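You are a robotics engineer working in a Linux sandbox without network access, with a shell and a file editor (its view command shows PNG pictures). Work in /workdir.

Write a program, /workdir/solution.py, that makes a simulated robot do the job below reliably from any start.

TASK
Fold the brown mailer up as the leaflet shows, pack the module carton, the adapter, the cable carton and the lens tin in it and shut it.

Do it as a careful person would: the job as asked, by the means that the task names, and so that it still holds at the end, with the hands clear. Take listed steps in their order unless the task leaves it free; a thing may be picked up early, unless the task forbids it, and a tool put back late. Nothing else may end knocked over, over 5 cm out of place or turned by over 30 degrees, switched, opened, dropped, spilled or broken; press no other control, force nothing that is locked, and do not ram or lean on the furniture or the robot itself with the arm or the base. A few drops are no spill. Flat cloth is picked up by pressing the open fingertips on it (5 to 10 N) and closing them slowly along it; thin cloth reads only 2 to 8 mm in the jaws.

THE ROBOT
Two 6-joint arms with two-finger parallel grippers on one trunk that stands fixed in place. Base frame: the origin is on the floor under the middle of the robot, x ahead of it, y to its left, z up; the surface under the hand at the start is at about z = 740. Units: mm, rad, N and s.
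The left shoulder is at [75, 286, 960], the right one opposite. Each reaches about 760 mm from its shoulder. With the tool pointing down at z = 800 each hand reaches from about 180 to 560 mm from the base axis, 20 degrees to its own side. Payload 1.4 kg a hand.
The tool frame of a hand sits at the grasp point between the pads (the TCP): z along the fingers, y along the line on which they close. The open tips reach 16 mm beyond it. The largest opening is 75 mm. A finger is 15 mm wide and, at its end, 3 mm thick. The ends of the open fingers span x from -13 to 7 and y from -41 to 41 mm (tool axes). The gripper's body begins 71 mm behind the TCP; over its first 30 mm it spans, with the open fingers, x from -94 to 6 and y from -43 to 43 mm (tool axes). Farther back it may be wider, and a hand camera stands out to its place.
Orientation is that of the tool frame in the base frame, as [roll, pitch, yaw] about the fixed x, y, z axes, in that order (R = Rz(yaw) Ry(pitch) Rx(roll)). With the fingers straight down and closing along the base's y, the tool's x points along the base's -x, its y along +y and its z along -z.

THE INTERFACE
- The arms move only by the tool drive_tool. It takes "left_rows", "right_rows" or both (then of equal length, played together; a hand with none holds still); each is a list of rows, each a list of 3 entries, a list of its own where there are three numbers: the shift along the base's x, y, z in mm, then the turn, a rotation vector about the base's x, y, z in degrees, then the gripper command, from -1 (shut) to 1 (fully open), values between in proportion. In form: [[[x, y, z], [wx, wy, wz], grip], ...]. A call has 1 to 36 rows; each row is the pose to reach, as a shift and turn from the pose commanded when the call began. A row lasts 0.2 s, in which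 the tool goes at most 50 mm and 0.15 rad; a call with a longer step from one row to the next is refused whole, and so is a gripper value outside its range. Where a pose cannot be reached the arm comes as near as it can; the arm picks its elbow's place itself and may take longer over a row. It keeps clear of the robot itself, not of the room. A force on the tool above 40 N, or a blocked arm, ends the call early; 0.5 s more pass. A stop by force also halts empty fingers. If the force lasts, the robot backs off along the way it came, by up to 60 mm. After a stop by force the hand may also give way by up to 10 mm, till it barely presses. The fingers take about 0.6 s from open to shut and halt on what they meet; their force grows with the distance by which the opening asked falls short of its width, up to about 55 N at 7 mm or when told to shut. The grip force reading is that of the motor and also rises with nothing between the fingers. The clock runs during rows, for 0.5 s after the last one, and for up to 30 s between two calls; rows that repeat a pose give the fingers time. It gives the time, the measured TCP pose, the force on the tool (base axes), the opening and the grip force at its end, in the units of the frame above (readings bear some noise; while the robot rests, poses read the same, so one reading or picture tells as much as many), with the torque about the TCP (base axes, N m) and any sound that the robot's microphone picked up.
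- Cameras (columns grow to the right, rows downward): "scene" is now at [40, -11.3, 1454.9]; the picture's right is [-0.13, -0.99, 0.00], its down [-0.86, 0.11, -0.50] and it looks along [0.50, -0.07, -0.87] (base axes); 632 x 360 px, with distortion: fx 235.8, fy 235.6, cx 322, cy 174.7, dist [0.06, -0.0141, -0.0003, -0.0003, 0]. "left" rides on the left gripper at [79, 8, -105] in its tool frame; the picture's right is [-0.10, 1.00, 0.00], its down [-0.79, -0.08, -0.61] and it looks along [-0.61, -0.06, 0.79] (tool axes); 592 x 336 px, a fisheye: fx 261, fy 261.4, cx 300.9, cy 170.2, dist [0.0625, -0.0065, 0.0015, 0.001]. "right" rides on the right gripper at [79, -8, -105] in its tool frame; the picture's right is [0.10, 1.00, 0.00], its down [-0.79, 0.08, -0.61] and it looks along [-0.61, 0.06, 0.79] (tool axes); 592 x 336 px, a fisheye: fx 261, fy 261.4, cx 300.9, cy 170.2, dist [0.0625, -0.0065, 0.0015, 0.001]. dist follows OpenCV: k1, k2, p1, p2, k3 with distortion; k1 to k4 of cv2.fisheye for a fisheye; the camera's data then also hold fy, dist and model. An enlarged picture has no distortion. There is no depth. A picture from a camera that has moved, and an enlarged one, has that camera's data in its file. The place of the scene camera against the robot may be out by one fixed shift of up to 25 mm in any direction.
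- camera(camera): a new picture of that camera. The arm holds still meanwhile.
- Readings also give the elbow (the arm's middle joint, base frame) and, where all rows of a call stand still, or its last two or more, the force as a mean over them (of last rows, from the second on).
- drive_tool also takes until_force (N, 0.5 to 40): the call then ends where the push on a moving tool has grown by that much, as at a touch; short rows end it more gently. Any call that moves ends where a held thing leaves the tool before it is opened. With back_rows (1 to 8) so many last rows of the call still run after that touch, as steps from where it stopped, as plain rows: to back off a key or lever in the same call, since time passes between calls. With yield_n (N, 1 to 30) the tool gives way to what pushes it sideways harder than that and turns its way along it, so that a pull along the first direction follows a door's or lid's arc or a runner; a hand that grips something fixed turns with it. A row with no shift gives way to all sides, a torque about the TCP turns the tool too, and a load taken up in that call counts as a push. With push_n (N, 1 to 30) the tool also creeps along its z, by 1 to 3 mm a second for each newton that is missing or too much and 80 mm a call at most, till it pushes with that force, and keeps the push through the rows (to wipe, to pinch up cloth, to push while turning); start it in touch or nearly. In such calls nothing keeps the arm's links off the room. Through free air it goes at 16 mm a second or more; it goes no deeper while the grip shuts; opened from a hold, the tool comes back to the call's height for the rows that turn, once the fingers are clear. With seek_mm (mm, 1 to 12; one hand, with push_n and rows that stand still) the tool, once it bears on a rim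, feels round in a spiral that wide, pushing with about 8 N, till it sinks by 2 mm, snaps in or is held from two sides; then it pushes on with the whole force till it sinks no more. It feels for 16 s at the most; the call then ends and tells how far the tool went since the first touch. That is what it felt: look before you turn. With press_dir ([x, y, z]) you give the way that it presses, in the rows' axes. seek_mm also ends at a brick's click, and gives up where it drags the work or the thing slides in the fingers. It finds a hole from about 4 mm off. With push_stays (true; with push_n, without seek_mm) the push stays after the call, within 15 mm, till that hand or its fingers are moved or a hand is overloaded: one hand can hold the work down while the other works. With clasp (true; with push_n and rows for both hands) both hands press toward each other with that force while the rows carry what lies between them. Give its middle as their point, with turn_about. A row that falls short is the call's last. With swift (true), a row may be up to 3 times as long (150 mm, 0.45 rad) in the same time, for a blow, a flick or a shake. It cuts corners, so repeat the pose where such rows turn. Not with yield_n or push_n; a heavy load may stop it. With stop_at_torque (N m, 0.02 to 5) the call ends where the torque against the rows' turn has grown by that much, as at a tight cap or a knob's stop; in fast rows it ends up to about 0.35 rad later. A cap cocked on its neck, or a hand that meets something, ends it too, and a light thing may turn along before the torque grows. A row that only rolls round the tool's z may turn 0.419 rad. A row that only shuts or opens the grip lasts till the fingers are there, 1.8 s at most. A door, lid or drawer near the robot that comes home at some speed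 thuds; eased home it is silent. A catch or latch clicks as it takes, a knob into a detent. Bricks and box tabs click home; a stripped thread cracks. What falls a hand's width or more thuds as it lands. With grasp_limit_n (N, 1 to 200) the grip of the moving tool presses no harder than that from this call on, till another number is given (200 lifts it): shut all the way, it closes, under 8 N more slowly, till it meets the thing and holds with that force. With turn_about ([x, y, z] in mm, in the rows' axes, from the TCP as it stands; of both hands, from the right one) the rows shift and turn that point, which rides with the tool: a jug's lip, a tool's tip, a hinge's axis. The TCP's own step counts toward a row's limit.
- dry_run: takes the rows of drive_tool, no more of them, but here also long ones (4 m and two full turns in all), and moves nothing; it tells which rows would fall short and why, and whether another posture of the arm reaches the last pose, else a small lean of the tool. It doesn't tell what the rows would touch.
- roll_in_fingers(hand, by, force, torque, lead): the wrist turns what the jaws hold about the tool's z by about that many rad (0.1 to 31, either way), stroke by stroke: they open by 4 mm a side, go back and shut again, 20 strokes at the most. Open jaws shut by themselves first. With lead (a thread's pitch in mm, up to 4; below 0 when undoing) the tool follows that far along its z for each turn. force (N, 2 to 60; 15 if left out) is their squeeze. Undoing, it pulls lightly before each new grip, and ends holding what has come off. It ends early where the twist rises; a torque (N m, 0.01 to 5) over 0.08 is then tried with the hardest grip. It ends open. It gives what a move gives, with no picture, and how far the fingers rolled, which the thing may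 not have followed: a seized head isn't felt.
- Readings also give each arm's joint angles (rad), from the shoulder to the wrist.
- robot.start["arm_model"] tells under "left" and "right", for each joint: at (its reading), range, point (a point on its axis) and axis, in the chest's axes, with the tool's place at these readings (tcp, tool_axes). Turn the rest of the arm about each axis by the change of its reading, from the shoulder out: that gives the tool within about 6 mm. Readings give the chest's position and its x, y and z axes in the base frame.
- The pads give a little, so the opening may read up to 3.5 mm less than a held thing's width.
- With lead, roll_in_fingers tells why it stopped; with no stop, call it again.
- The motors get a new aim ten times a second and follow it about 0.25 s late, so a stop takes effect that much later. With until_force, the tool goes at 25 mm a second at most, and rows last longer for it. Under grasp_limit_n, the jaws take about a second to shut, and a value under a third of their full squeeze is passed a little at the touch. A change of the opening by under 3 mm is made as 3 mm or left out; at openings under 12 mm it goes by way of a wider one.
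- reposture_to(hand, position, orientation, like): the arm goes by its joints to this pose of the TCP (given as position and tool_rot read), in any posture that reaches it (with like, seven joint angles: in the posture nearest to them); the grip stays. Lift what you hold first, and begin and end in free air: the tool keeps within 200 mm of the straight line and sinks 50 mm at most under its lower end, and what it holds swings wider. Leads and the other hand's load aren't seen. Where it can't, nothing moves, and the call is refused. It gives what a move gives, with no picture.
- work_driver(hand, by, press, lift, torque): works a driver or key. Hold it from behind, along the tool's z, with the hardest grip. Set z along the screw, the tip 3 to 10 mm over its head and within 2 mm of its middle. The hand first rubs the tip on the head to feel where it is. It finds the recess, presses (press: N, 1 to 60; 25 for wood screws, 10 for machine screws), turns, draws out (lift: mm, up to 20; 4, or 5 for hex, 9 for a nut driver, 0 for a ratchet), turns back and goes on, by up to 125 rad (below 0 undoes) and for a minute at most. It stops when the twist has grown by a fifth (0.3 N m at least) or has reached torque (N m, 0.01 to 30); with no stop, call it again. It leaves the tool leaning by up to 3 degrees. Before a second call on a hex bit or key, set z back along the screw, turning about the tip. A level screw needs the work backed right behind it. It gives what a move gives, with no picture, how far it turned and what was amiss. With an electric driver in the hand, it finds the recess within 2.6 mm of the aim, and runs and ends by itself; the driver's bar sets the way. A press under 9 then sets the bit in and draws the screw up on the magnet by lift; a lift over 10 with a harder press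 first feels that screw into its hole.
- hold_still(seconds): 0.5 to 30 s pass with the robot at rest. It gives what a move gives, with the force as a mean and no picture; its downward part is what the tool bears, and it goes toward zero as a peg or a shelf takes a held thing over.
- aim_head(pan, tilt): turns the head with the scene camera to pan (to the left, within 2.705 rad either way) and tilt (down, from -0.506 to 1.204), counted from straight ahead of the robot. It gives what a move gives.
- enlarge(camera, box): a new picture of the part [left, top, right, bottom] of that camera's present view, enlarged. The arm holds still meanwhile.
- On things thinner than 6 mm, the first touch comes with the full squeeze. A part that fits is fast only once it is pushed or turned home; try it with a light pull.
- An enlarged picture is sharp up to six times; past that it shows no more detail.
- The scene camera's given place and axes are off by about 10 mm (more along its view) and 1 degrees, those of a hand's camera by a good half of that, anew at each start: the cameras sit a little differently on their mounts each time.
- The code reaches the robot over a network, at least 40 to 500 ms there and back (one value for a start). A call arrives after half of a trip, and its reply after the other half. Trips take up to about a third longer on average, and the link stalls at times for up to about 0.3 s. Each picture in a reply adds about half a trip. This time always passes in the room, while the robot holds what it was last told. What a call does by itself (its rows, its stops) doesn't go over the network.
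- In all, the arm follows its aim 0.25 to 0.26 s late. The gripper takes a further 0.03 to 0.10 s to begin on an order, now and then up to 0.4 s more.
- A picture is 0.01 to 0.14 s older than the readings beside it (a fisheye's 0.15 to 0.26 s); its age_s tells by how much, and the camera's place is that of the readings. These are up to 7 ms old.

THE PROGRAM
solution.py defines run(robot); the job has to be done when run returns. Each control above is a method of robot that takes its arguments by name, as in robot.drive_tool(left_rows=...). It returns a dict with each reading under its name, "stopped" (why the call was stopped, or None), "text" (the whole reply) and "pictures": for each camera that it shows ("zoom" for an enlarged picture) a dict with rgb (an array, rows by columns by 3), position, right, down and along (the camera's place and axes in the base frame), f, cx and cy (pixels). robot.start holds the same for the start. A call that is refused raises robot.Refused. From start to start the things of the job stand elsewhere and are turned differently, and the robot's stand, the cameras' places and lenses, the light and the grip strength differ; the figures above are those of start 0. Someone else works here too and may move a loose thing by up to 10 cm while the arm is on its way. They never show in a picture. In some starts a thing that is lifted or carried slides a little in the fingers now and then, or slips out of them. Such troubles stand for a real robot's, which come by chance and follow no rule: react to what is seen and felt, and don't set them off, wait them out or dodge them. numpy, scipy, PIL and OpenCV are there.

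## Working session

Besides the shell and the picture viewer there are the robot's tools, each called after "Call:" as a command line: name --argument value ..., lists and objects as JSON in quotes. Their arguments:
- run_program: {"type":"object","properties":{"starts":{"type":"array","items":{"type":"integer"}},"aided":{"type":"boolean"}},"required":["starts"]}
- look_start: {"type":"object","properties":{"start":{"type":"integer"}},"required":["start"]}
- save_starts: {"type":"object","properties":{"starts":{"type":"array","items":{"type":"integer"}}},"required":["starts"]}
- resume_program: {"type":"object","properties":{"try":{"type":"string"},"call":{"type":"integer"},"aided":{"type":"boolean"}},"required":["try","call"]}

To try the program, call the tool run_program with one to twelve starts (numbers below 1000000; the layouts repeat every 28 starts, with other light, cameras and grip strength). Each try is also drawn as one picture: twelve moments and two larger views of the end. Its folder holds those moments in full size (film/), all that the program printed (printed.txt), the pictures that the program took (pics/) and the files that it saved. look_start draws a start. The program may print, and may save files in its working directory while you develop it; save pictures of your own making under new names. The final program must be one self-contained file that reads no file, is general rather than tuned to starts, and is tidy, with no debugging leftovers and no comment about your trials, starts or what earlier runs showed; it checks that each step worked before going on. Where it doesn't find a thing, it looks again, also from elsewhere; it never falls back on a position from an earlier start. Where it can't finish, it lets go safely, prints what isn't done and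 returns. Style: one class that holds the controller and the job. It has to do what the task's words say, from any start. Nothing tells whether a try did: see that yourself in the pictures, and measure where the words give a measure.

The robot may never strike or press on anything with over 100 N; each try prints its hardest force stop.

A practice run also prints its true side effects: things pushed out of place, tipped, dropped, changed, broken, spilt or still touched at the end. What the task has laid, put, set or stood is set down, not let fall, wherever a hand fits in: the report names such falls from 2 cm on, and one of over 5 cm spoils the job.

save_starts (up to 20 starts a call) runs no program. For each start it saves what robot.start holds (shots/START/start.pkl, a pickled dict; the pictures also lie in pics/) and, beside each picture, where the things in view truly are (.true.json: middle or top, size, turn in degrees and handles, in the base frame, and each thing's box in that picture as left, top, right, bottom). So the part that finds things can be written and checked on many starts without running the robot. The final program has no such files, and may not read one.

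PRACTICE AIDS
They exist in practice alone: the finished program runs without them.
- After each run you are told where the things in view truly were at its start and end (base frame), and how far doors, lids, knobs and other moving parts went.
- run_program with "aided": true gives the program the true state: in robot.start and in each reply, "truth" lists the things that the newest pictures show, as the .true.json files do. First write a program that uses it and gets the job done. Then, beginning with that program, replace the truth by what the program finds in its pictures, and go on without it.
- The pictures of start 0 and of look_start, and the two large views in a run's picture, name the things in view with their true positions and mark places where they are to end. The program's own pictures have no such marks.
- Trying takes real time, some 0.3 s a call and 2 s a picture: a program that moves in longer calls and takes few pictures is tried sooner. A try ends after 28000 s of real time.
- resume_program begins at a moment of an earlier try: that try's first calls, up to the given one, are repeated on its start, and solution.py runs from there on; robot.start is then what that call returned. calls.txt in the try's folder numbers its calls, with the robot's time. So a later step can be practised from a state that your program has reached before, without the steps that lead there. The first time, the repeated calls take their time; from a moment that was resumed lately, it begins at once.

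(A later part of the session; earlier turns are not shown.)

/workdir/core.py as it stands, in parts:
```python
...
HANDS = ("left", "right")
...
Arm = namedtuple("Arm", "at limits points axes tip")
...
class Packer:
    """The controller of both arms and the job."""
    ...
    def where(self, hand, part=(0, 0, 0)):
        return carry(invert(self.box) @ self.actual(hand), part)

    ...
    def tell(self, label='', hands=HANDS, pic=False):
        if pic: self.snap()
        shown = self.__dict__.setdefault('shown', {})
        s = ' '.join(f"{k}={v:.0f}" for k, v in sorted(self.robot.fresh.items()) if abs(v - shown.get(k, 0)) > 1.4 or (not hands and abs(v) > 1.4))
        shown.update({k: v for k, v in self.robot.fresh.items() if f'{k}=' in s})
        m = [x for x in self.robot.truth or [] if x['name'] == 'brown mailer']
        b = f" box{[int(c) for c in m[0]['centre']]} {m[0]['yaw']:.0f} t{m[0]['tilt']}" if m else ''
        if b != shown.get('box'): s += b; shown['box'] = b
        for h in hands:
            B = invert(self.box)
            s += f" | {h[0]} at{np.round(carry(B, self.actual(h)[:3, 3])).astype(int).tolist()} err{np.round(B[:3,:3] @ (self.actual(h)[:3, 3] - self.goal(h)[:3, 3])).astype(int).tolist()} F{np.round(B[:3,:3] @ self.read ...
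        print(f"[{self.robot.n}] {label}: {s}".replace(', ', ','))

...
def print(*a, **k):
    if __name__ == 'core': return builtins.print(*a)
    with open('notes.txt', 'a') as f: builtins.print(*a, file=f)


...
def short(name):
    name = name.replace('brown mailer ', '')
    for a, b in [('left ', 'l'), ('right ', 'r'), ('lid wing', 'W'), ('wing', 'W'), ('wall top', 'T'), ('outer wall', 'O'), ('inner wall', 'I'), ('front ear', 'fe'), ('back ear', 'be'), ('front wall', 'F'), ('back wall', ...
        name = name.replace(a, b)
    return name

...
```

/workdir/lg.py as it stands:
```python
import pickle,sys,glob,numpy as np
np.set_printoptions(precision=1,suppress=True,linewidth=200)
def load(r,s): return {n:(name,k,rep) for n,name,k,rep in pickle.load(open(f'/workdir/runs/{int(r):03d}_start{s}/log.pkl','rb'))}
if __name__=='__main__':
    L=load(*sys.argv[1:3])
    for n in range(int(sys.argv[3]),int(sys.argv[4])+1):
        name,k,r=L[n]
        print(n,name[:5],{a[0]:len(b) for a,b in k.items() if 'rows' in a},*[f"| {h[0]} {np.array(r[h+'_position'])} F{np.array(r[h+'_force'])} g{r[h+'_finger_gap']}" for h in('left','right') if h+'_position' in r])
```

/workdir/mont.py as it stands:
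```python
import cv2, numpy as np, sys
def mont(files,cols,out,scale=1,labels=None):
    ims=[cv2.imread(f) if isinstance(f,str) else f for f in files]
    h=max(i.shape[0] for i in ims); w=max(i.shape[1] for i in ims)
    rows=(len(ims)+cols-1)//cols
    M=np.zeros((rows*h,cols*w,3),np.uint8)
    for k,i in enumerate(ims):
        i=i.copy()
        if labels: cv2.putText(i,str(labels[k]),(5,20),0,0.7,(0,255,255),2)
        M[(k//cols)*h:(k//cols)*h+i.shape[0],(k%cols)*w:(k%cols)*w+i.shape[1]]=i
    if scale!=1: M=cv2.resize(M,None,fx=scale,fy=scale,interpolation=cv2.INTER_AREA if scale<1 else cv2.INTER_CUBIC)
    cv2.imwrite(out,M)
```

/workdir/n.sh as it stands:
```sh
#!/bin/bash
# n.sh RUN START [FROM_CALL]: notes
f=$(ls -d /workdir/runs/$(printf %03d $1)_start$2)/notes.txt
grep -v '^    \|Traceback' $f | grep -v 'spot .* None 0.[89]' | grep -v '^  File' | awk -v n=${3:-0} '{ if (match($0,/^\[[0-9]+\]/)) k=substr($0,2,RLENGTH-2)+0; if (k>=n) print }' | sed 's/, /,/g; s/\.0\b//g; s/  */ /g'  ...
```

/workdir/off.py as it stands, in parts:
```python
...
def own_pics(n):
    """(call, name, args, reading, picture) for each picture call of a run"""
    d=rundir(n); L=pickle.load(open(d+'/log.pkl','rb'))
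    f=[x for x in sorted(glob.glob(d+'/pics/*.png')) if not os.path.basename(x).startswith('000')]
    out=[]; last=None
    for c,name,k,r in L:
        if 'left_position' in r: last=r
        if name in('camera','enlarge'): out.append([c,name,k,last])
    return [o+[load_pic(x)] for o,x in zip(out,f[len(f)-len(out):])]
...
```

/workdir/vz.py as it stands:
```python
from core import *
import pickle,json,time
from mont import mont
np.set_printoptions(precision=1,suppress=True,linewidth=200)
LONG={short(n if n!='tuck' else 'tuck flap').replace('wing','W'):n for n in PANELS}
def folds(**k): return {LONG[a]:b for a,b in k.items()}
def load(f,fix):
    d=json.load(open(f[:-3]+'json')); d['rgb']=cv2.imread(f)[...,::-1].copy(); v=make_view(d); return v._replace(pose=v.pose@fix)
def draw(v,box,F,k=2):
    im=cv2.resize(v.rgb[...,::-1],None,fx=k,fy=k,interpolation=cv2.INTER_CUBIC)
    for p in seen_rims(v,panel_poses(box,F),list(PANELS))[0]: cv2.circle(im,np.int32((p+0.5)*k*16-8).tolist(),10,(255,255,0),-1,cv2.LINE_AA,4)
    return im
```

```bash
cd /workdir; cat > w.py <<'E'
"""w.py RUN START MARK A B: hands in the box frame, call by call"""
from vz import *
from lg import load as LL
import sys
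r,s,mark,a,b=sys.argv[1:6]
n,d=pickle.load(open(f'runs/{int(r):03d}_start{s}/mark_{mark}.pkl','rb'))
p=Packer.__new__(Packer); p.__dict__.update(d); p.true={h:Arm(*x) for h,x in p.true.items()}; L=LL(r,s); shown={}
for c in range(int(a),int(b)+1):
    name,k,rep=L[c]
    if 'left_position' not in rep: continue
    p.reading=rep; t={short(x['name']):x['now'] for x in rep.get('truth',[]) if 'now' in x}
    ch={x:round(v) for x,v in t.items() if abs(v-shown.get(x,v if c==int(a) else 999))>2.5 and (len(sys.argv)<7 or x in sys.argv[6].split(','))}; shown.update(ch); shown.update({x:v for x,v in t.items() if x not in shown})
    m=[x for x in rep.get('truth',[]) if x['name']=='brown mailer']
    print(c,*[f"{h[0]}{len(k[h+'_rows'])} {np.round(p.where(h)).astype(int).tolist()} F{np.round(p.box[:3,:3].T@rep[h+'_force']).astype(int).tolist()} g{rep[h+'_finger_gap']:.0f}".replace(', ',',') for h in HANDS if h+'_rows' in k],' '.join(f'{x}={v}' for x,v in ch.items()),f"y{m[0]['yaw']:.0f} t{m[0]['tilt']}" if m else '','STOP'*bool(rep.get('stopped')))
E
for s in 1 24 5 7 4 13; do echo == $s; W=110 ./n.sh 66 $s | grep 'packed?\|W=.*/' | sed 's/inspect [0-9]* //; s/packed? //' | tr '\n' ';'; echo; done; python3 w.py 66 1 folding_the_left_wing 529 556 lW,rW,L; python3 w.py 66 5 folding_the_left_wing 523 528 lW,rW,L
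```

```text
== 1
[452] module carton [-31.17,23.83,1.5] 90.69;[473] adapter [-30.42,-26.16,1.5] 89.14;[493] cable carton [41.75,27.41,1.5] 90.32;[510] lens tin [39.61,-21.27,1.5] 104.32;[529] [427.24,17.77] -88.32 L=0/-1 lW=97/98;[539] moved [426.94,18.5] -88.92 L=9/8 rW=-1/-1;[558] [426.29,19.5] -88.29 L=8/6 rW=104/101;
== 24
[459] module carton [-31.17,26,1.5] -90.09;[483] adapter [-30.32,-29.63,1.5] 88.76;[504] cable carton [35.1,27.88,1.5] 93.73;[524] lens tin [40.04,-24.12,1.5] 86.16;[543] [397.53,13.18] -86.29 L=0/-1 lW=96/97;[553] [399.07,14.26] -86.79 L=8/6 rW=-1/-1;[563] [396.82,14.41] -86.28 L=5/4 rW=-0/-1;[582] moved [393.74,16.74] -84.64 L=8/5 rW=16/13;[601] moved [394.32,19] -83.14 L=10/7 rW=54/54;[622] [399.26,-5.47] -89.12 L=8/7 rW=54/54;
== 5
[443] module carton [-34.53,22.45,1.5] 89.37;[464] adapter [-30.16,-27.89,1.5] 89.7;[483] cable carton [34.26,26.17,1.5] 90.03;[504] lens tin [37.37,-22.71,1.5] 85.23;[523] [407.62,-2.86] -85.35 L=2/1 lW=102/97;[533] [406.16,-2.98] -84.85 L=3/2 rW=0/-1;[552] moved [405.95,-1.47] -84.08 L=8/3 rW=53/54;[580] moved [404.51,0.6] -90.25 L=2/0 rW=102/100;
== 7
[362] module carton [-36.71,24.78,1.5] 88.95;[384] adapter [-32.1,-26.1,1.5] 89.38;[404] cable carton [308.38,103.15,-1.5] -89.3;[424] cable carton [36.95,25.03,1.5] 94.02;[448] lens tin [40.16,-25.07,1.5] 76.33;[467] [406.47,8.78] -89.43 L=1/-1 lW=24/22;[486] [405.67,8.51] -89.78 L=0/-1 lW=82/82;[505] [405.87,8.52] -90.02 L=0/-2 lW=96/96;[515] moved [405.59,9.29] -90.27 L=8/6 rW=-2/-1;[534] moved [403.68,15.9] -85.13 L=9/6 rW=56/55;[553] moved [400.65,16.14] -84.23 L=2/2 rW=108/100;
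== 4
[328] module carton [-40.1,27.35,1.5] 89.81;[350] adapter [-31.84,-27.57,1.5] 88.15;[371] cable carton [36.45,28.87,1.5] 91.01;[395] lens tin [39.16,-25.29,-1.5] 88.41;[414] moved [428.23,-10.87] -87.91 L=10/7 lW=12/10;[433] [427.96,-11.63] -88.16 L=11/8 lW=15/12;[452] [426.41,-11.93] -87.78 L=12/8 lW=20/16;[471] [430.41,-16.57] -92.16 L=13/9 lW=56/54;[490] [429.39,-17.03] -92.55 L=8/7 lW=97/99;[500] [430.66,-16.09] -92.55 L=11/10 rW=-2/-1;[519] moved [431.04,-9.08] -86.55 L=14/10 rW=56/54;[538] moved [429.02,-8.74] -86.05 L=4/4 rW=102/100;
== 13
[365] module carton [-371.61,111.98,-1.5] 96.96;[388] module carton [-34.37,25.64,1.5] 90.08;[416] adapter [-327.14,109.67,-1.5] -173.27;[440] adapter [-29,-24.17,1.5] -90.47;[459] cable carton [38.27,21.99,1.5] 88.51;[480] lens tin [37.88,-26.06,1.5] 85.13;[499] [412.82,-11.18] -89.5 L=1/0 lW=104/98;[518] moved [411.74,-10.22] -88.98 L=6/3 rW=56/56;[537] moved [411.81,-10] -88.65 L=1/-0 rW=107/100;
530 l14 [-39,-59,119] F[1,1,1] g0 lW=98 L=-1 y-88 t0 
531 l5 [-13,-13,47] F[-2,-8,8] g0 L=8 lW=105 y-88 t8 
532 l7 [-17,-10,34] F[0,-4,20] g0 L=21 lW=108 y-88 t12 
533 r3 [414,-190,221] F[-1,0,-1] g0  y-88 t12 
534 l5 [-16,-6,40] F[3,2,1] g0 L=10 y-88 t9 
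535 l3 [-18,-11,37] F[-1,-2,1] g14 lW=98 y-88 t0 
536 l5 [-33,-47,80] F[1,2,-1] g14  y-88 t0 
537 l15 [-391,-172,215] F[0,1,0] g14 rW=-1 y-88 t0 
540 l14 [-40,-58,119] F[1,1,1] g0  y-88 t0 
541 l5 [-22,-30,24] F[-1,-1,3] g0 lW=95 y-88 t0 
542 l7 [-23,-30,20] F[-2,-5,18] g0  y-88 t0 
543 r16 [122,78,104] F[-1,-1,0] g0  y-88 t0 
544 r3 [121,57,107] F[2,11,-1] g0  y-88 t0 
545 r2 [120,48,108] F[2,10,-1] g0 rW=13 y-88 t0 
546 r3 [112,38,108] F[3,7,0] g0 rW=33 y-88 t0 
547 r4 [92,30,107] F[3,7,-2] g0 rW=77 y-88 t0 
548 r7 [62,20,102] F[0,4,-3] g0 rW=130 y-88 t0 
549 r5 [54,33,102] F[3,-4,2] g0 rW=157 y-88 t0 
550 r3 [46,42,98] F[2,-4,3] g0 rW=172 y-88 t0 
551 r1 [49,45,98] F[2,-5,0] g0 rW=167 L=4 y-88 t0 
552 rW=172 L=1 y-88 t0 
553 r10 [110,-27,116] F[-1,0,-4] g0 rW=101 y-88 t0 
554 r3 [190,-23,111] F[-1,-5,0] g0 L=5 y-88 t0 
555 l10 [-36,-61,79] F[1,2,-2] g0 lW=90 y-88 t0 
556 l15 [-392,-171,216] F[0,3,1] g0 r15 [413,-190,220] F[1,0,-1] g0  y-88 t0 
524 l15 [-39,-61,115] F[-2,0,0] g0 lW=97 L=1 y-84 t0 
525 l5 [-16,-23,39] F[0,-1,6] g0 L=8 lW=101 y-84 t6 
526 l7 [-19,-23,23] F[-1,0,0] g0 L=2 lW=97 y-84 t0 STOP
527 l3 [-19,-24,23] F[0,0,1] g0  y-84 t0 
528 l3 [-17,-23,23] F[0,0,1] g14  y-84 t0 
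```

```bash
cd /workdir && ls && wc -l src/* && cat build.py && cat src/a_head.py
```

```text
a1.py
a2.py
a3.py
a4.py
a5.py
build.py
c1.py
c2.py
c3.py
c4.py
c5.py
c6.py
core.py
e1.py
ed.py
fake.py
g3.py
geo.py
lg.py
lib.py
model.py
mont.py
n.sh
off.py
off2.py
opt.py
pics
reach.py
runs
s.sh
shots
solution.py
src
start0
t.py
t1.py
t2.py
tmp
v.py
vz.py
w.py
x.py
x1.py
x2.py
   408 src/a_head.py
   189 src/aa_card.py
   196 src/ab_items.py
   327 src/b_ctl.py
   450 src/c_fold.py
   275 src/d_pack.py
   100 src/dev.py
   119 src/e_slide.py
    85 src/f_job.py
  2149 total
"""build.py EXPERIMENT [RUN MARK]: dev solution.py (and core.py for offline use)"""
import sys,glob,base64,zlib,pickle
src=''.join(open(f).read() for f in sorted(glob.glob('/workdir/src/[a-z]*_*.py')))+open('/workdir/src/dev.py').read()
open('/workdir/core.py','w').write(src+'\nSTATE=None\n')
if len(sys.argv)>1:
    st=None
    if len(sys.argv)>3:
        r=sys.argv[2].split(':'); d=glob.glob(f'/workdir/runs/{int(r[0]):03d}_start'+(r[1] if r[1:] else '*'))[0]; raw=open(f'{d}/mark_{sys.argv[3]}.pkl','rb').read()
        n,m=pickle.loads(raw)
        if 'true' not in m: m.update(pickle.load(open('/workdir/tmp/cal4.pkl','rb')))
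        m.setdefault('folds',{}); raw=pickle.dumps((n,m))
        st=base64.b64encode(zlib.compress(raw)).decode(); print('resume',d,'call',pickle.loads(raw)[0])
    open('/workdir/solution.py','w').write(src+'\n\n'+open(sys.argv[1]).read()+f'\nSTATE={st!r}\n')
"""Folds a roll-end mailer from its flat blank, packs four things in it and shuts it.

Lengths are in mm and angles in degrees, but for joint angles and rotation vectors (rad).
A pose is a 4x4 matrix. A hand's pose is that of its fingertips. The mailer's frame has its
origin in the middle of the floor panel, u along the front wall, v toward the lid and w up.
"""
import re
from collections import namedtuple
from itertools import islice, product

import cv2
import numpy as np
from scipy.ndimage import maximum_filter1d
from scipy.optimize import least_squares
from scipy.spatial.transform import Rotation

HANDS = ("left", "right")
SIDE = {"left": -1, "right": 1}
OTHER = {"left": "right", "right": "left"}
JOINTS = [0, 1, 3, 4, 5, 6]
TIP = 16.0
TABLE = 740.0
LAG = np.radians([0.33, 0.45, 0.45, 0.45, 0.4, 0.35])     # a joint trails its command by this much
PLAY = 0.0022                                             # rad, in each gear
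STIFFNESS = np.array([80.0, 80.0, 80.0, 10.0, 10.0, 10.0])  # N m / rad, of the motors
FLEX = np.array([0.69, 0.69, 0.69, 6.2, 6.2, 6.2]) / 1000   # rad / N m, of the gears
WEIGHTS = np.array([14.4, 9.6, 4.6, 3.9, 7.8])              # N, of the links from the upper arm out
OPENING = 76.0
CARD = 3.0
UP = np.array([0, 0, 1.0])

HALF_OUTLINE = [
    (0, -102.8), (5.5, -104.3), (9.5, -108.3), (11, -113.8), (95, -113.8), (95, -112.2),
    (121.6, -110.3), (146.3, -96.3), (146.3, -63), (142.8, -59.3), (142.8, -58), (156.2, -58),
    (156.2, -53.8), (218, -50.8), (218, -41), (220.8, -38.5), (220.8, -21), (218, -18.5),
    (218, 18.5), (220.8, 21), (220.8, 38.5), (218, 41), (218, 50.8), (156.2, 53.8), (156.2, 58),
    (142.8, 58), (142.8, 59.3), (146.3, 63), (146.3, 96.5), (121.6, 110.6), (95, 112.5),
    (95, 114.7), (87.3, 114.7), (87.3, 117.3), (94.8, 118.4), (102.8, 122.2), (110.6, 128.2),
    (120.2, 138.6), (127.4, 148.8), (135.6, 163.4), (135.6, 200.6), (87.3, 217.8), (87.3, 224.2),
    (82.3, 224.2), (82.3, 254), (80.6, 263), (76, 270), (69.6, 274.4), (61, 276.2)]
OUTLINE = np.array(HALF_OUTLINE + [(-u, v) for u, v in HALF_OUTLINE[:0:-1]], float)
BLANK_MIDDLE, BLANK_RADIUS = np.array([0, 56.0, 0]), 145.0

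# Where the hands look at the blank from: inward, ahead and spin as in tilt(), then u, v and w.
SURVEY = [(40, -10, -60, 200, -70, 80), (0, -10, 0, 130, -50, 100), (-10, 10, 110, 180, -110, 80),
          (60, -10, 80, 160, 10, 80), (60, -10, 30, 120, 60, 90), (50, 40, -20, 130, -10, 90),
          (10, 60, -10, 130, 30, 80), (20, 70, 80, 180, 80, 170)]

Arm = namedtuple("Arm", "at limits points axes tip")
View = namedtuple("View", "rgb pose focal centre dist model")
Crease = namedtuple("Crease", "origin out up")
Panel = namedtuple("Panel", "parent crease corners sides rim along")
Thing = namedtuple("Thing", "size paint round hand berth")
Body = namedtuple("Body", "size round place")
Grasp = namedtuple("Grasp", "frame tip width")
Push = namedtuple("Push", "landing bearing length shift turn")

# Colours as logarithms of red and of blue over green, less those of the mat.
PAINTS = {"mat": (0, 0), "card": (0.44, -0.12), "white": (0.25, 0.18), "blue": (-0.18, 0.58),
          "yellow": (0.38, -0.8), "green": (-0.26, -0.18), "red": (1.0, 0.1)}
DARK, HIDDEN = len(PAINTS), len(PAINTS) + 1
THINGS = {"module carton": Thing((42, 66, 24), "white", False, "left", (-34, 26)),
          "adapter": Thing((40, 58, 18), "blue", False, "left", (-27, -21)),
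          "cable carton": Thing((38, 58, 17), "yellow", False, "right", (36, 27)),
          "lens tin": Thing((38, 38, 20), "green", True, "right", (36, -19))}

# Where the hands come near the table while they fold, in the mailer's frame.
HALF_ELBOW_ROOM = [(320, -170), (320, -75), (262, -75), (262, 130), (160, 130), (160, 290)]
MAP_CORNER, MAP_SIZE, MAP_STEP = np.array([150, -650]), (700, 1300), 2.5


class Trouble(Exception):
    """A step cannot be done."""


# ---------------------------------------------------------------- poses

def turn(vector):
    return cv2.Rodrigues(np.asarray(vector, float))[0]


def turn_vector(rotation):
    return Rotation.from_matrix(rotation).as_rotvec()


def rot_x(degrees):
    return turn([np.radians(degrees), 0, 0])


def rot_y(degrees):
    return turn([0, np.radians(degrees), 0])


def rot_z(degrees):
    return turn([0, 0, np.radians(degrees)])


def pose(rotation=np.eye(3), at=(0, 0, 0)):
    matrix = np.eye(4)
    matrix[:3, :3], matrix[:3, 3] = rotation, at
    return matrix


def invert(matrix):
    return pose(matrix[:3, :3].T, -matrix[:3, :3].T @ matrix[:3, 3])


def carry(matrix, points):
    return np.asarray(points, float) @ matrix[:3, :3].T + matrix[:3, 3]


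def nudge(six):
    return pose(turn(six[3:6]), six[:3])


def slide(u, v, degrees):
    return pose(rot_z(degrees), (u, v, 0))


def gap_between(start, end):
    """Shift and rotation vector that lead from one pose to another."""
    return end[:3, 3] - start[:3, 3], turn_vector(end[:3, :3] @ start[:3, :3].T)


def blend(start, end, share):
    shift, spin = gap_between(start, end)
    return pose(turn(spin * share) @ start[:3, :3], start[:3, 3] + shift * share)


def squared(matrix):
    left, _, right = np.linalg.svd(matrix)
    return left @ right


def unit(vector):
    vector = np.asarray(vector, float)
    return vector / (np.linalg.norm(vector, axis=-1, keepdims=True) + 1e-12)


def heading(matrix):
    return np.degrees(np.arctan2(matrix[1, 0], matrix[0, 0]))


def level(matrix):
    """The nearest pose of a card that lies on the table."""
    return pose(rot_z(heading(matrix)), (*matrix[:2, 3], TABLE + CARD / 2))


def wrap(degrees):
    return (degrees + 180) % 360 - 180


def aim(along, camera_side):
    """Hand rotation with the fingers along one direction and the camera toward another."""
    z = unit(along)
    y = unit(np.cross(z, camera_side))
    return np.column_stack([np.cross(y, z), y, z])


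def lean(degrees, toward, camera_side=None):
    """Hand rotation with the fingers off plumb, pointing to a bearing counted from v toward -u.
    The camera is level with the fingers on the robot's side, if no other side is given."""
    if camera_side is None:
        camera_side = rot_z(toward) @ (-np.sign(toward), 0, 0)
    return aim(rot_z(toward) @ rot_x(degrees) @ (0, 0, -1), camera_side)


def tilt(hand, inward, ahead, spin=0):
    """Hand rotation in the mailer's frame: from plumb with the camera toward the robot, the camera
    is spun to the hand's own side, and the fingers are pointed ahead and toward the middle."""
    s = SIDE[hand]
    return rot_y(s * inward) @ rot_x(ahead) @ rot_z(s * spin) @ aim((0, 0, -1), (0, -1, 0))


def swung(crease, degrees):
    """Direction from a crease along its panel at that fold, and the way the panel moves there."""
    c, s = np.cos(np.radians(degrees)), np.sin(np.radians(degrees))
    out, up = np.array(crease.out, float), np.array(crease.up, float)
    return c * out + s * up, c * up - s * out


def grip_for(gap):
    return min(1, 2 * gap / OPENING - 1)


def backed(tip, distance):
    return tip @ pose(at=(0, 0, -distance))


def raised(place, height):
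    return pose(at=(0, 0, height)) @ place


def hand_points(gap):
    """Points all over the fingers, the gripper's body and the camera, in the hand's frame."""
    sections = [(0, 6, 3), (12, 16, 4.5), (21, 24, 6), (32, 34, 9), (41, 44, 12), (52, 56, 16), (68, 94, 22)]
    fingers = [(x, side * (gap / 2 + y), -z) for z, width, thickness in sections
               for x in np.linspace(-width, 6, 2 + width // 14) for y in (0, thickness) for side in (1, -1)]
    body = [(x, y, -z) for x in range(-94, 7, 20) for y in np.linspace(-43, 43, 6) for z in (82, 111)]
    camera = [(x, y, -z) for x in (75, 97) for y in (-20, 0, 20) for z in (122, 146)]
    return np.array(fingers + body + camera)


def tip_corner(rotation, direction):
    """The point of the shut fingers' end that is foremost in a direction, in the hand's frame."""
    return np.clip(5 * np.asarray(direction, float) @ rotation, -1, 1) * (6, 3, 0)


def pad_tip(rotation, grip, side):
    """The end of the pad of that finger which is on the given side, in the hand's frame."""
    return np.array([0, np.sign(rotation[:, 1] @ side) * (grip + 1) * OPENING / 4, 0])


# ---------------------------------------------------------------- arms

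def make_arm(model, chest):
    tool = pose(squared(np.array(model["tool_axes"]).T), np.add(model["tcp"], chest))
    return Arm(np.array(model["at"])[JOINTS], np.array(model["range"])[JOINTS],
               np.array(model["point"])[JOINTS] + chest, unit(np.array(model["axis"])[JOINTS]),
               tool @ pose(at=(0, 0, TIP)))


def chain(arm, angles):
    """Fingertip pose, and a point on and the direction of each joint's axis."""
    link, points, axes = np.eye(4), np.empty((6, 3)), np.empty((6, 3))
    for i in range(6):
        points[i], axes[i] = carry(link, arm.points[i]), link[:3, :3] @ arm.axes[i]
        rotation = turn(arm.axes[i] * (angles[i] - arm.at[i]))
        link = link @ pose(rotation, arm.points[i] - rotation @ arm.points[i])
    return link @ arm.tip, points, axes


def forward(arm, angles):
    return chain(arm, angles)[0]


def jacobian(arm, angles):
    tip, points, axes = chain(arm, angles)
    return tip, np.vstack([np.cross(axes, tip[:3, 3] - points).T, axes.T])


def sag(arm, angles):
    """How far the links' weight turns each joint beyond its motor."""
    tip, points, axes = chain(arm, angles)
    centres = np.vstack([(points[1:4] + points[2:5]) / 2, carry(tip, [(-44, 0, -180), (-38, 0, -129)])])
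    borne = np.triu(np.ones((6, 5)), -1) * WEIGHTS
    lever = (borne @ centres - borne.sum(1)[:, None] * points) / 1000
    torque = axes[:, 1] * lever[:, 0] - axes[:, 0] * lever[:, 1]
    return FLEX * torque + PLAY * np.tanh(torque / 0.06)


def corrected(arm, errors):
    """The arm with its joints' zeros and the seat of its base put right."""
    middle = pose(at=(400, 0, 800))
    seat = middle @ nudge(errors[6:12]) @ invert(middle)
    return Arm(arm.at - errors[:6], arm.limits, carry(seat, arm.points), arm.axes @ seat[:3, :3].T,
               seat @ arm.tip)


def joint_room(arm, margin):
    """The joints' ranges less a margin; the elbow stays a little bent."""
    low, high = arm.limits[:, 0] + margin, arm.limits[:, 1] - margin
    low[2] = 0.3 + margin
    return low, high


def inverse(arm, goal, angles, margin=0.03):
    """Joint angles near the given ones that reach the goal, or None."""
    weight = np.array([1, 1, 1, 200, 200, 200.0])
    low, high = joint_room(arm, margin)
    for _ in range(40):
        tip, jac = jacobian(arm, angles)
        error = np.concatenate(gap_between(tip, goal)) * weight
        if np.abs(error).max() < 0.05:
            return angles
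        jac = jac * weight[:, None]
        step = np.linalg.solve(jac.T @ jac + 25 * np.eye(6), jac.T @ error)
        angles = np.clip(angles + step * min(1, 0.4 / np.abs(step).max()), low, high)
    return None


def nearly(arm, goal, angles, margin=0.03):
    """Joint angles that bring the fingertips to the goal with the hand up to 12 degrees off, or None."""
    room = joint_room(arm, margin)
    fit = least_squares(lambda x: np.concatenate(gap_between(forward(arm, x), goal)) * (1, 1, 1, 20, 20, 20),
                        np.clip(angles, *room), bounds=room, max_nfev=30)
    return fit.x if np.linalg.norm(fit.fun[:3]) < 1 and np.linalg.norm(fit.fun[3:]) < 4.2 else None


# ---------------------------------------------------------------- pictures

def make_view(picture):
    axes = squared(np.array([picture["right"], picture["down"], picture["along"]], float).T)
    return View(picture["rgb"], pose(axes, picture["position"]),
                np.array([picture["f"], picture.get("fy", picture["f"])]),
                np.array([picture["cx"], picture["cy"]]), picture.get("dist"), picture.get("model"))


def project(view, points, camera=None):
    """Pixels of points in the base frame."""
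    local = carry(invert(view.pose if camera is None else camera), points)
    k = view.dist
    if view.model == "fisheye":
        radius = np.hypot(local[..., 0], local[..., 1]) + 1e-9
        t = np.arctan2(radius, local[..., 2])
        bent = t * (1 + t**2 * (k[0] + t**2 * (k[1] + t**2 * (k[2] + t**2 * k[3]))))
        flat = local[..., :2] * (bent / radius)[..., None]
    else:
        flat = local[..., :2] / np.maximum(local[..., 2:], 1e-3)
        if view.model:
            r2 = np.minimum((flat**2).sum(-1, keepdims=True), 4)
            flat = flat * (1 + k[0] * r2 + k[1] * r2**2 + k[4] * r2**3)
    return flat * view.focal + view.centre


def sample(image, pixels):
    pixels = np.clip(pixels, -1e4, 1e4).astype(np.float32)
    return cv2.remap(image, pixels[..., 0], pixels[..., 1], cv2.INTER_LINEAR)


def top_view(view, corner, size, step, height):
    """The picture laid on a level plane; rows run along x and columns along y."""
    x, y = np.meshgrid(np.arange(0, size[0], step), np.arange(0, size[1], step), indexing="ij")
    grid = np.stack([x + corner[0], y + corner[1], np.full(x.shape, height)], -1)
    return sample(view.rgb, project(view, grid))


def card_map(rgb):
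    """+1 on brown card, -1 on the green mat, 0 elsewhere."""
    r, g, b = np.moveaxis(rgb.astype(np.float32), -1, 0)
    total = r + g + b + 30
    brown = ((r - g) / total > 0.015) & ((g - b) / total > 0.02) & (b > 0.35 * r) & (total > 150)
    green = ((g - r) / total > 0.03) & (g > b) & (total > 110)
    return brown.astype(np.float32) - green


def outline_marks(polygon, step=5.0):
    """Points along an anticlockwise outline, with its direction and outward normal there."""
    points, along = [], []
    for start, end in zip(polygon, np.roll(polygon, -1, 0)):
        length = np.linalg.norm(end - start)
        if length >= 7:
            count = max(1, int((length - 3) / step))
            shares = (1.5 + (length - 3) * (np.arange(count) + 0.5) / count) / length
            points += [start + (end - start) * share for share in shares]
            along += [(end - start) / length] * count
    points, along = np.array(points), np.array(along)
    zero = np.zeros(len(points))
    return np.c_[points, zero], np.c_[along, zero], np.c_[along[:, 1], -along[:, 0], zero]


def find_card_edges(view, points, along, outward, reach):
    """Looks across each expected edge for a step from card to mat."""
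    pixels = project(view, points)
    tangent = project(view, points + along) - pixels
    normal = unit(np.c_[tangent[:, 1], -tangent[:, 0]])
    normal *= np.sign((normal * (project(view, points + outward) - pixels)).sum(1))[:, None]
    steps = np.arange(-reach - 4, reach + 4.01, 0.5)
    image = cv2.GaussianBlur(view.rgb.astype(np.float32), (0, 0), 0.7)
    strip = sample(image, pixels[:, None] + normal[:, None] * steps[None, :, None])
    kind = card_map(strip)
    fall = strip[:, 6:-10, 0] - strip[:, 10:-6, 0]
    score = fall / (strip[:, 6:-10, 0] + 20) * (kind[:, 2:-14] > 0) * (kind[:, 16:] < 0)
    rows, best = np.arange(len(points)), score.argmax(1)
    found = (score[rows, best] > 0.05) & (best > 0) & (best < score.shape[1] - 1)
    best = np.clip(best, 1, score.shape[1] - 2)
    a, b, c = (fall[rows, best + k] for k in (-1, 0, 1))
    offset = steps[8:-8][best] + 0.5 * np.clip(0.5 * (a - c) / np.minimum(a - 2 * b + c, -1e-6), -1, 1)
    return found, (pixels + normal * offset[:, None])[found], normal[found]


def blank_marks(blank):
    points, along, outward = outline_marks(OUTLINE)
    return (carry(blank, points + (0, 0, CARD / 2)), along @ blank[:3, :3].T,
            outward @ blank[:3, :3].T)


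def locate_camera(view, blank, search=True):
    """The camera's pose as the flat blank shows it, with the covariance of that; or None."""
    points, along, outward = blank_marks(blank)
    kind = cv2.GaussianBlur(card_map(view.rgb), (0, 0), 2)
    probes = np.stack([points - 7 * outward, points + 7 * outward])
    swings = np.radians(np.arange(-12, 12.1, 1.5))

    def contrast(camera):
        inside, outside = sample(kind, project(view, probes, camera))
        return (np.maximum(inside, 0) * np.maximum(-outside, 0)).sum()

    if search:
        view = view._replace(pose=max((view.pose @ pose(turn([a, b, c])) for a in swings for b in swings
                                       for c in swings[4:-4:2]), key=contrast))
    for reach in np.array([14, 10, 6, 3, 3]) * max(1, view.focal[0] / 400):
        found, pixels, normal = find_card_edges(view, points, along, outward, round(reach))
        if found.sum() < 50:
            return None

        def misfit(six):
            seen = project(view, points[found], view.pose @ nudge(six))
            return np.r_[((seen - pixels) * normal).sum(1), six[:3] * 0.03, six[3:] * 6]

        fit = least_squares(misfit, np.zeros(6), loss="cauchy", f_scale=max(0.5, reach / 6),
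                            x_scale=[1, 1, 1, 0.01, 0.01, 0.01])
        view = view._replace(pose=view.pose @ nudge(fit.x))
    if np.median(np.abs(fit.fun)) > 0.5:
        return None
    return view.pose, np.linalg.inv(fit.jac.T @ fit.jac + 1e-6 * np.eye(6))
```

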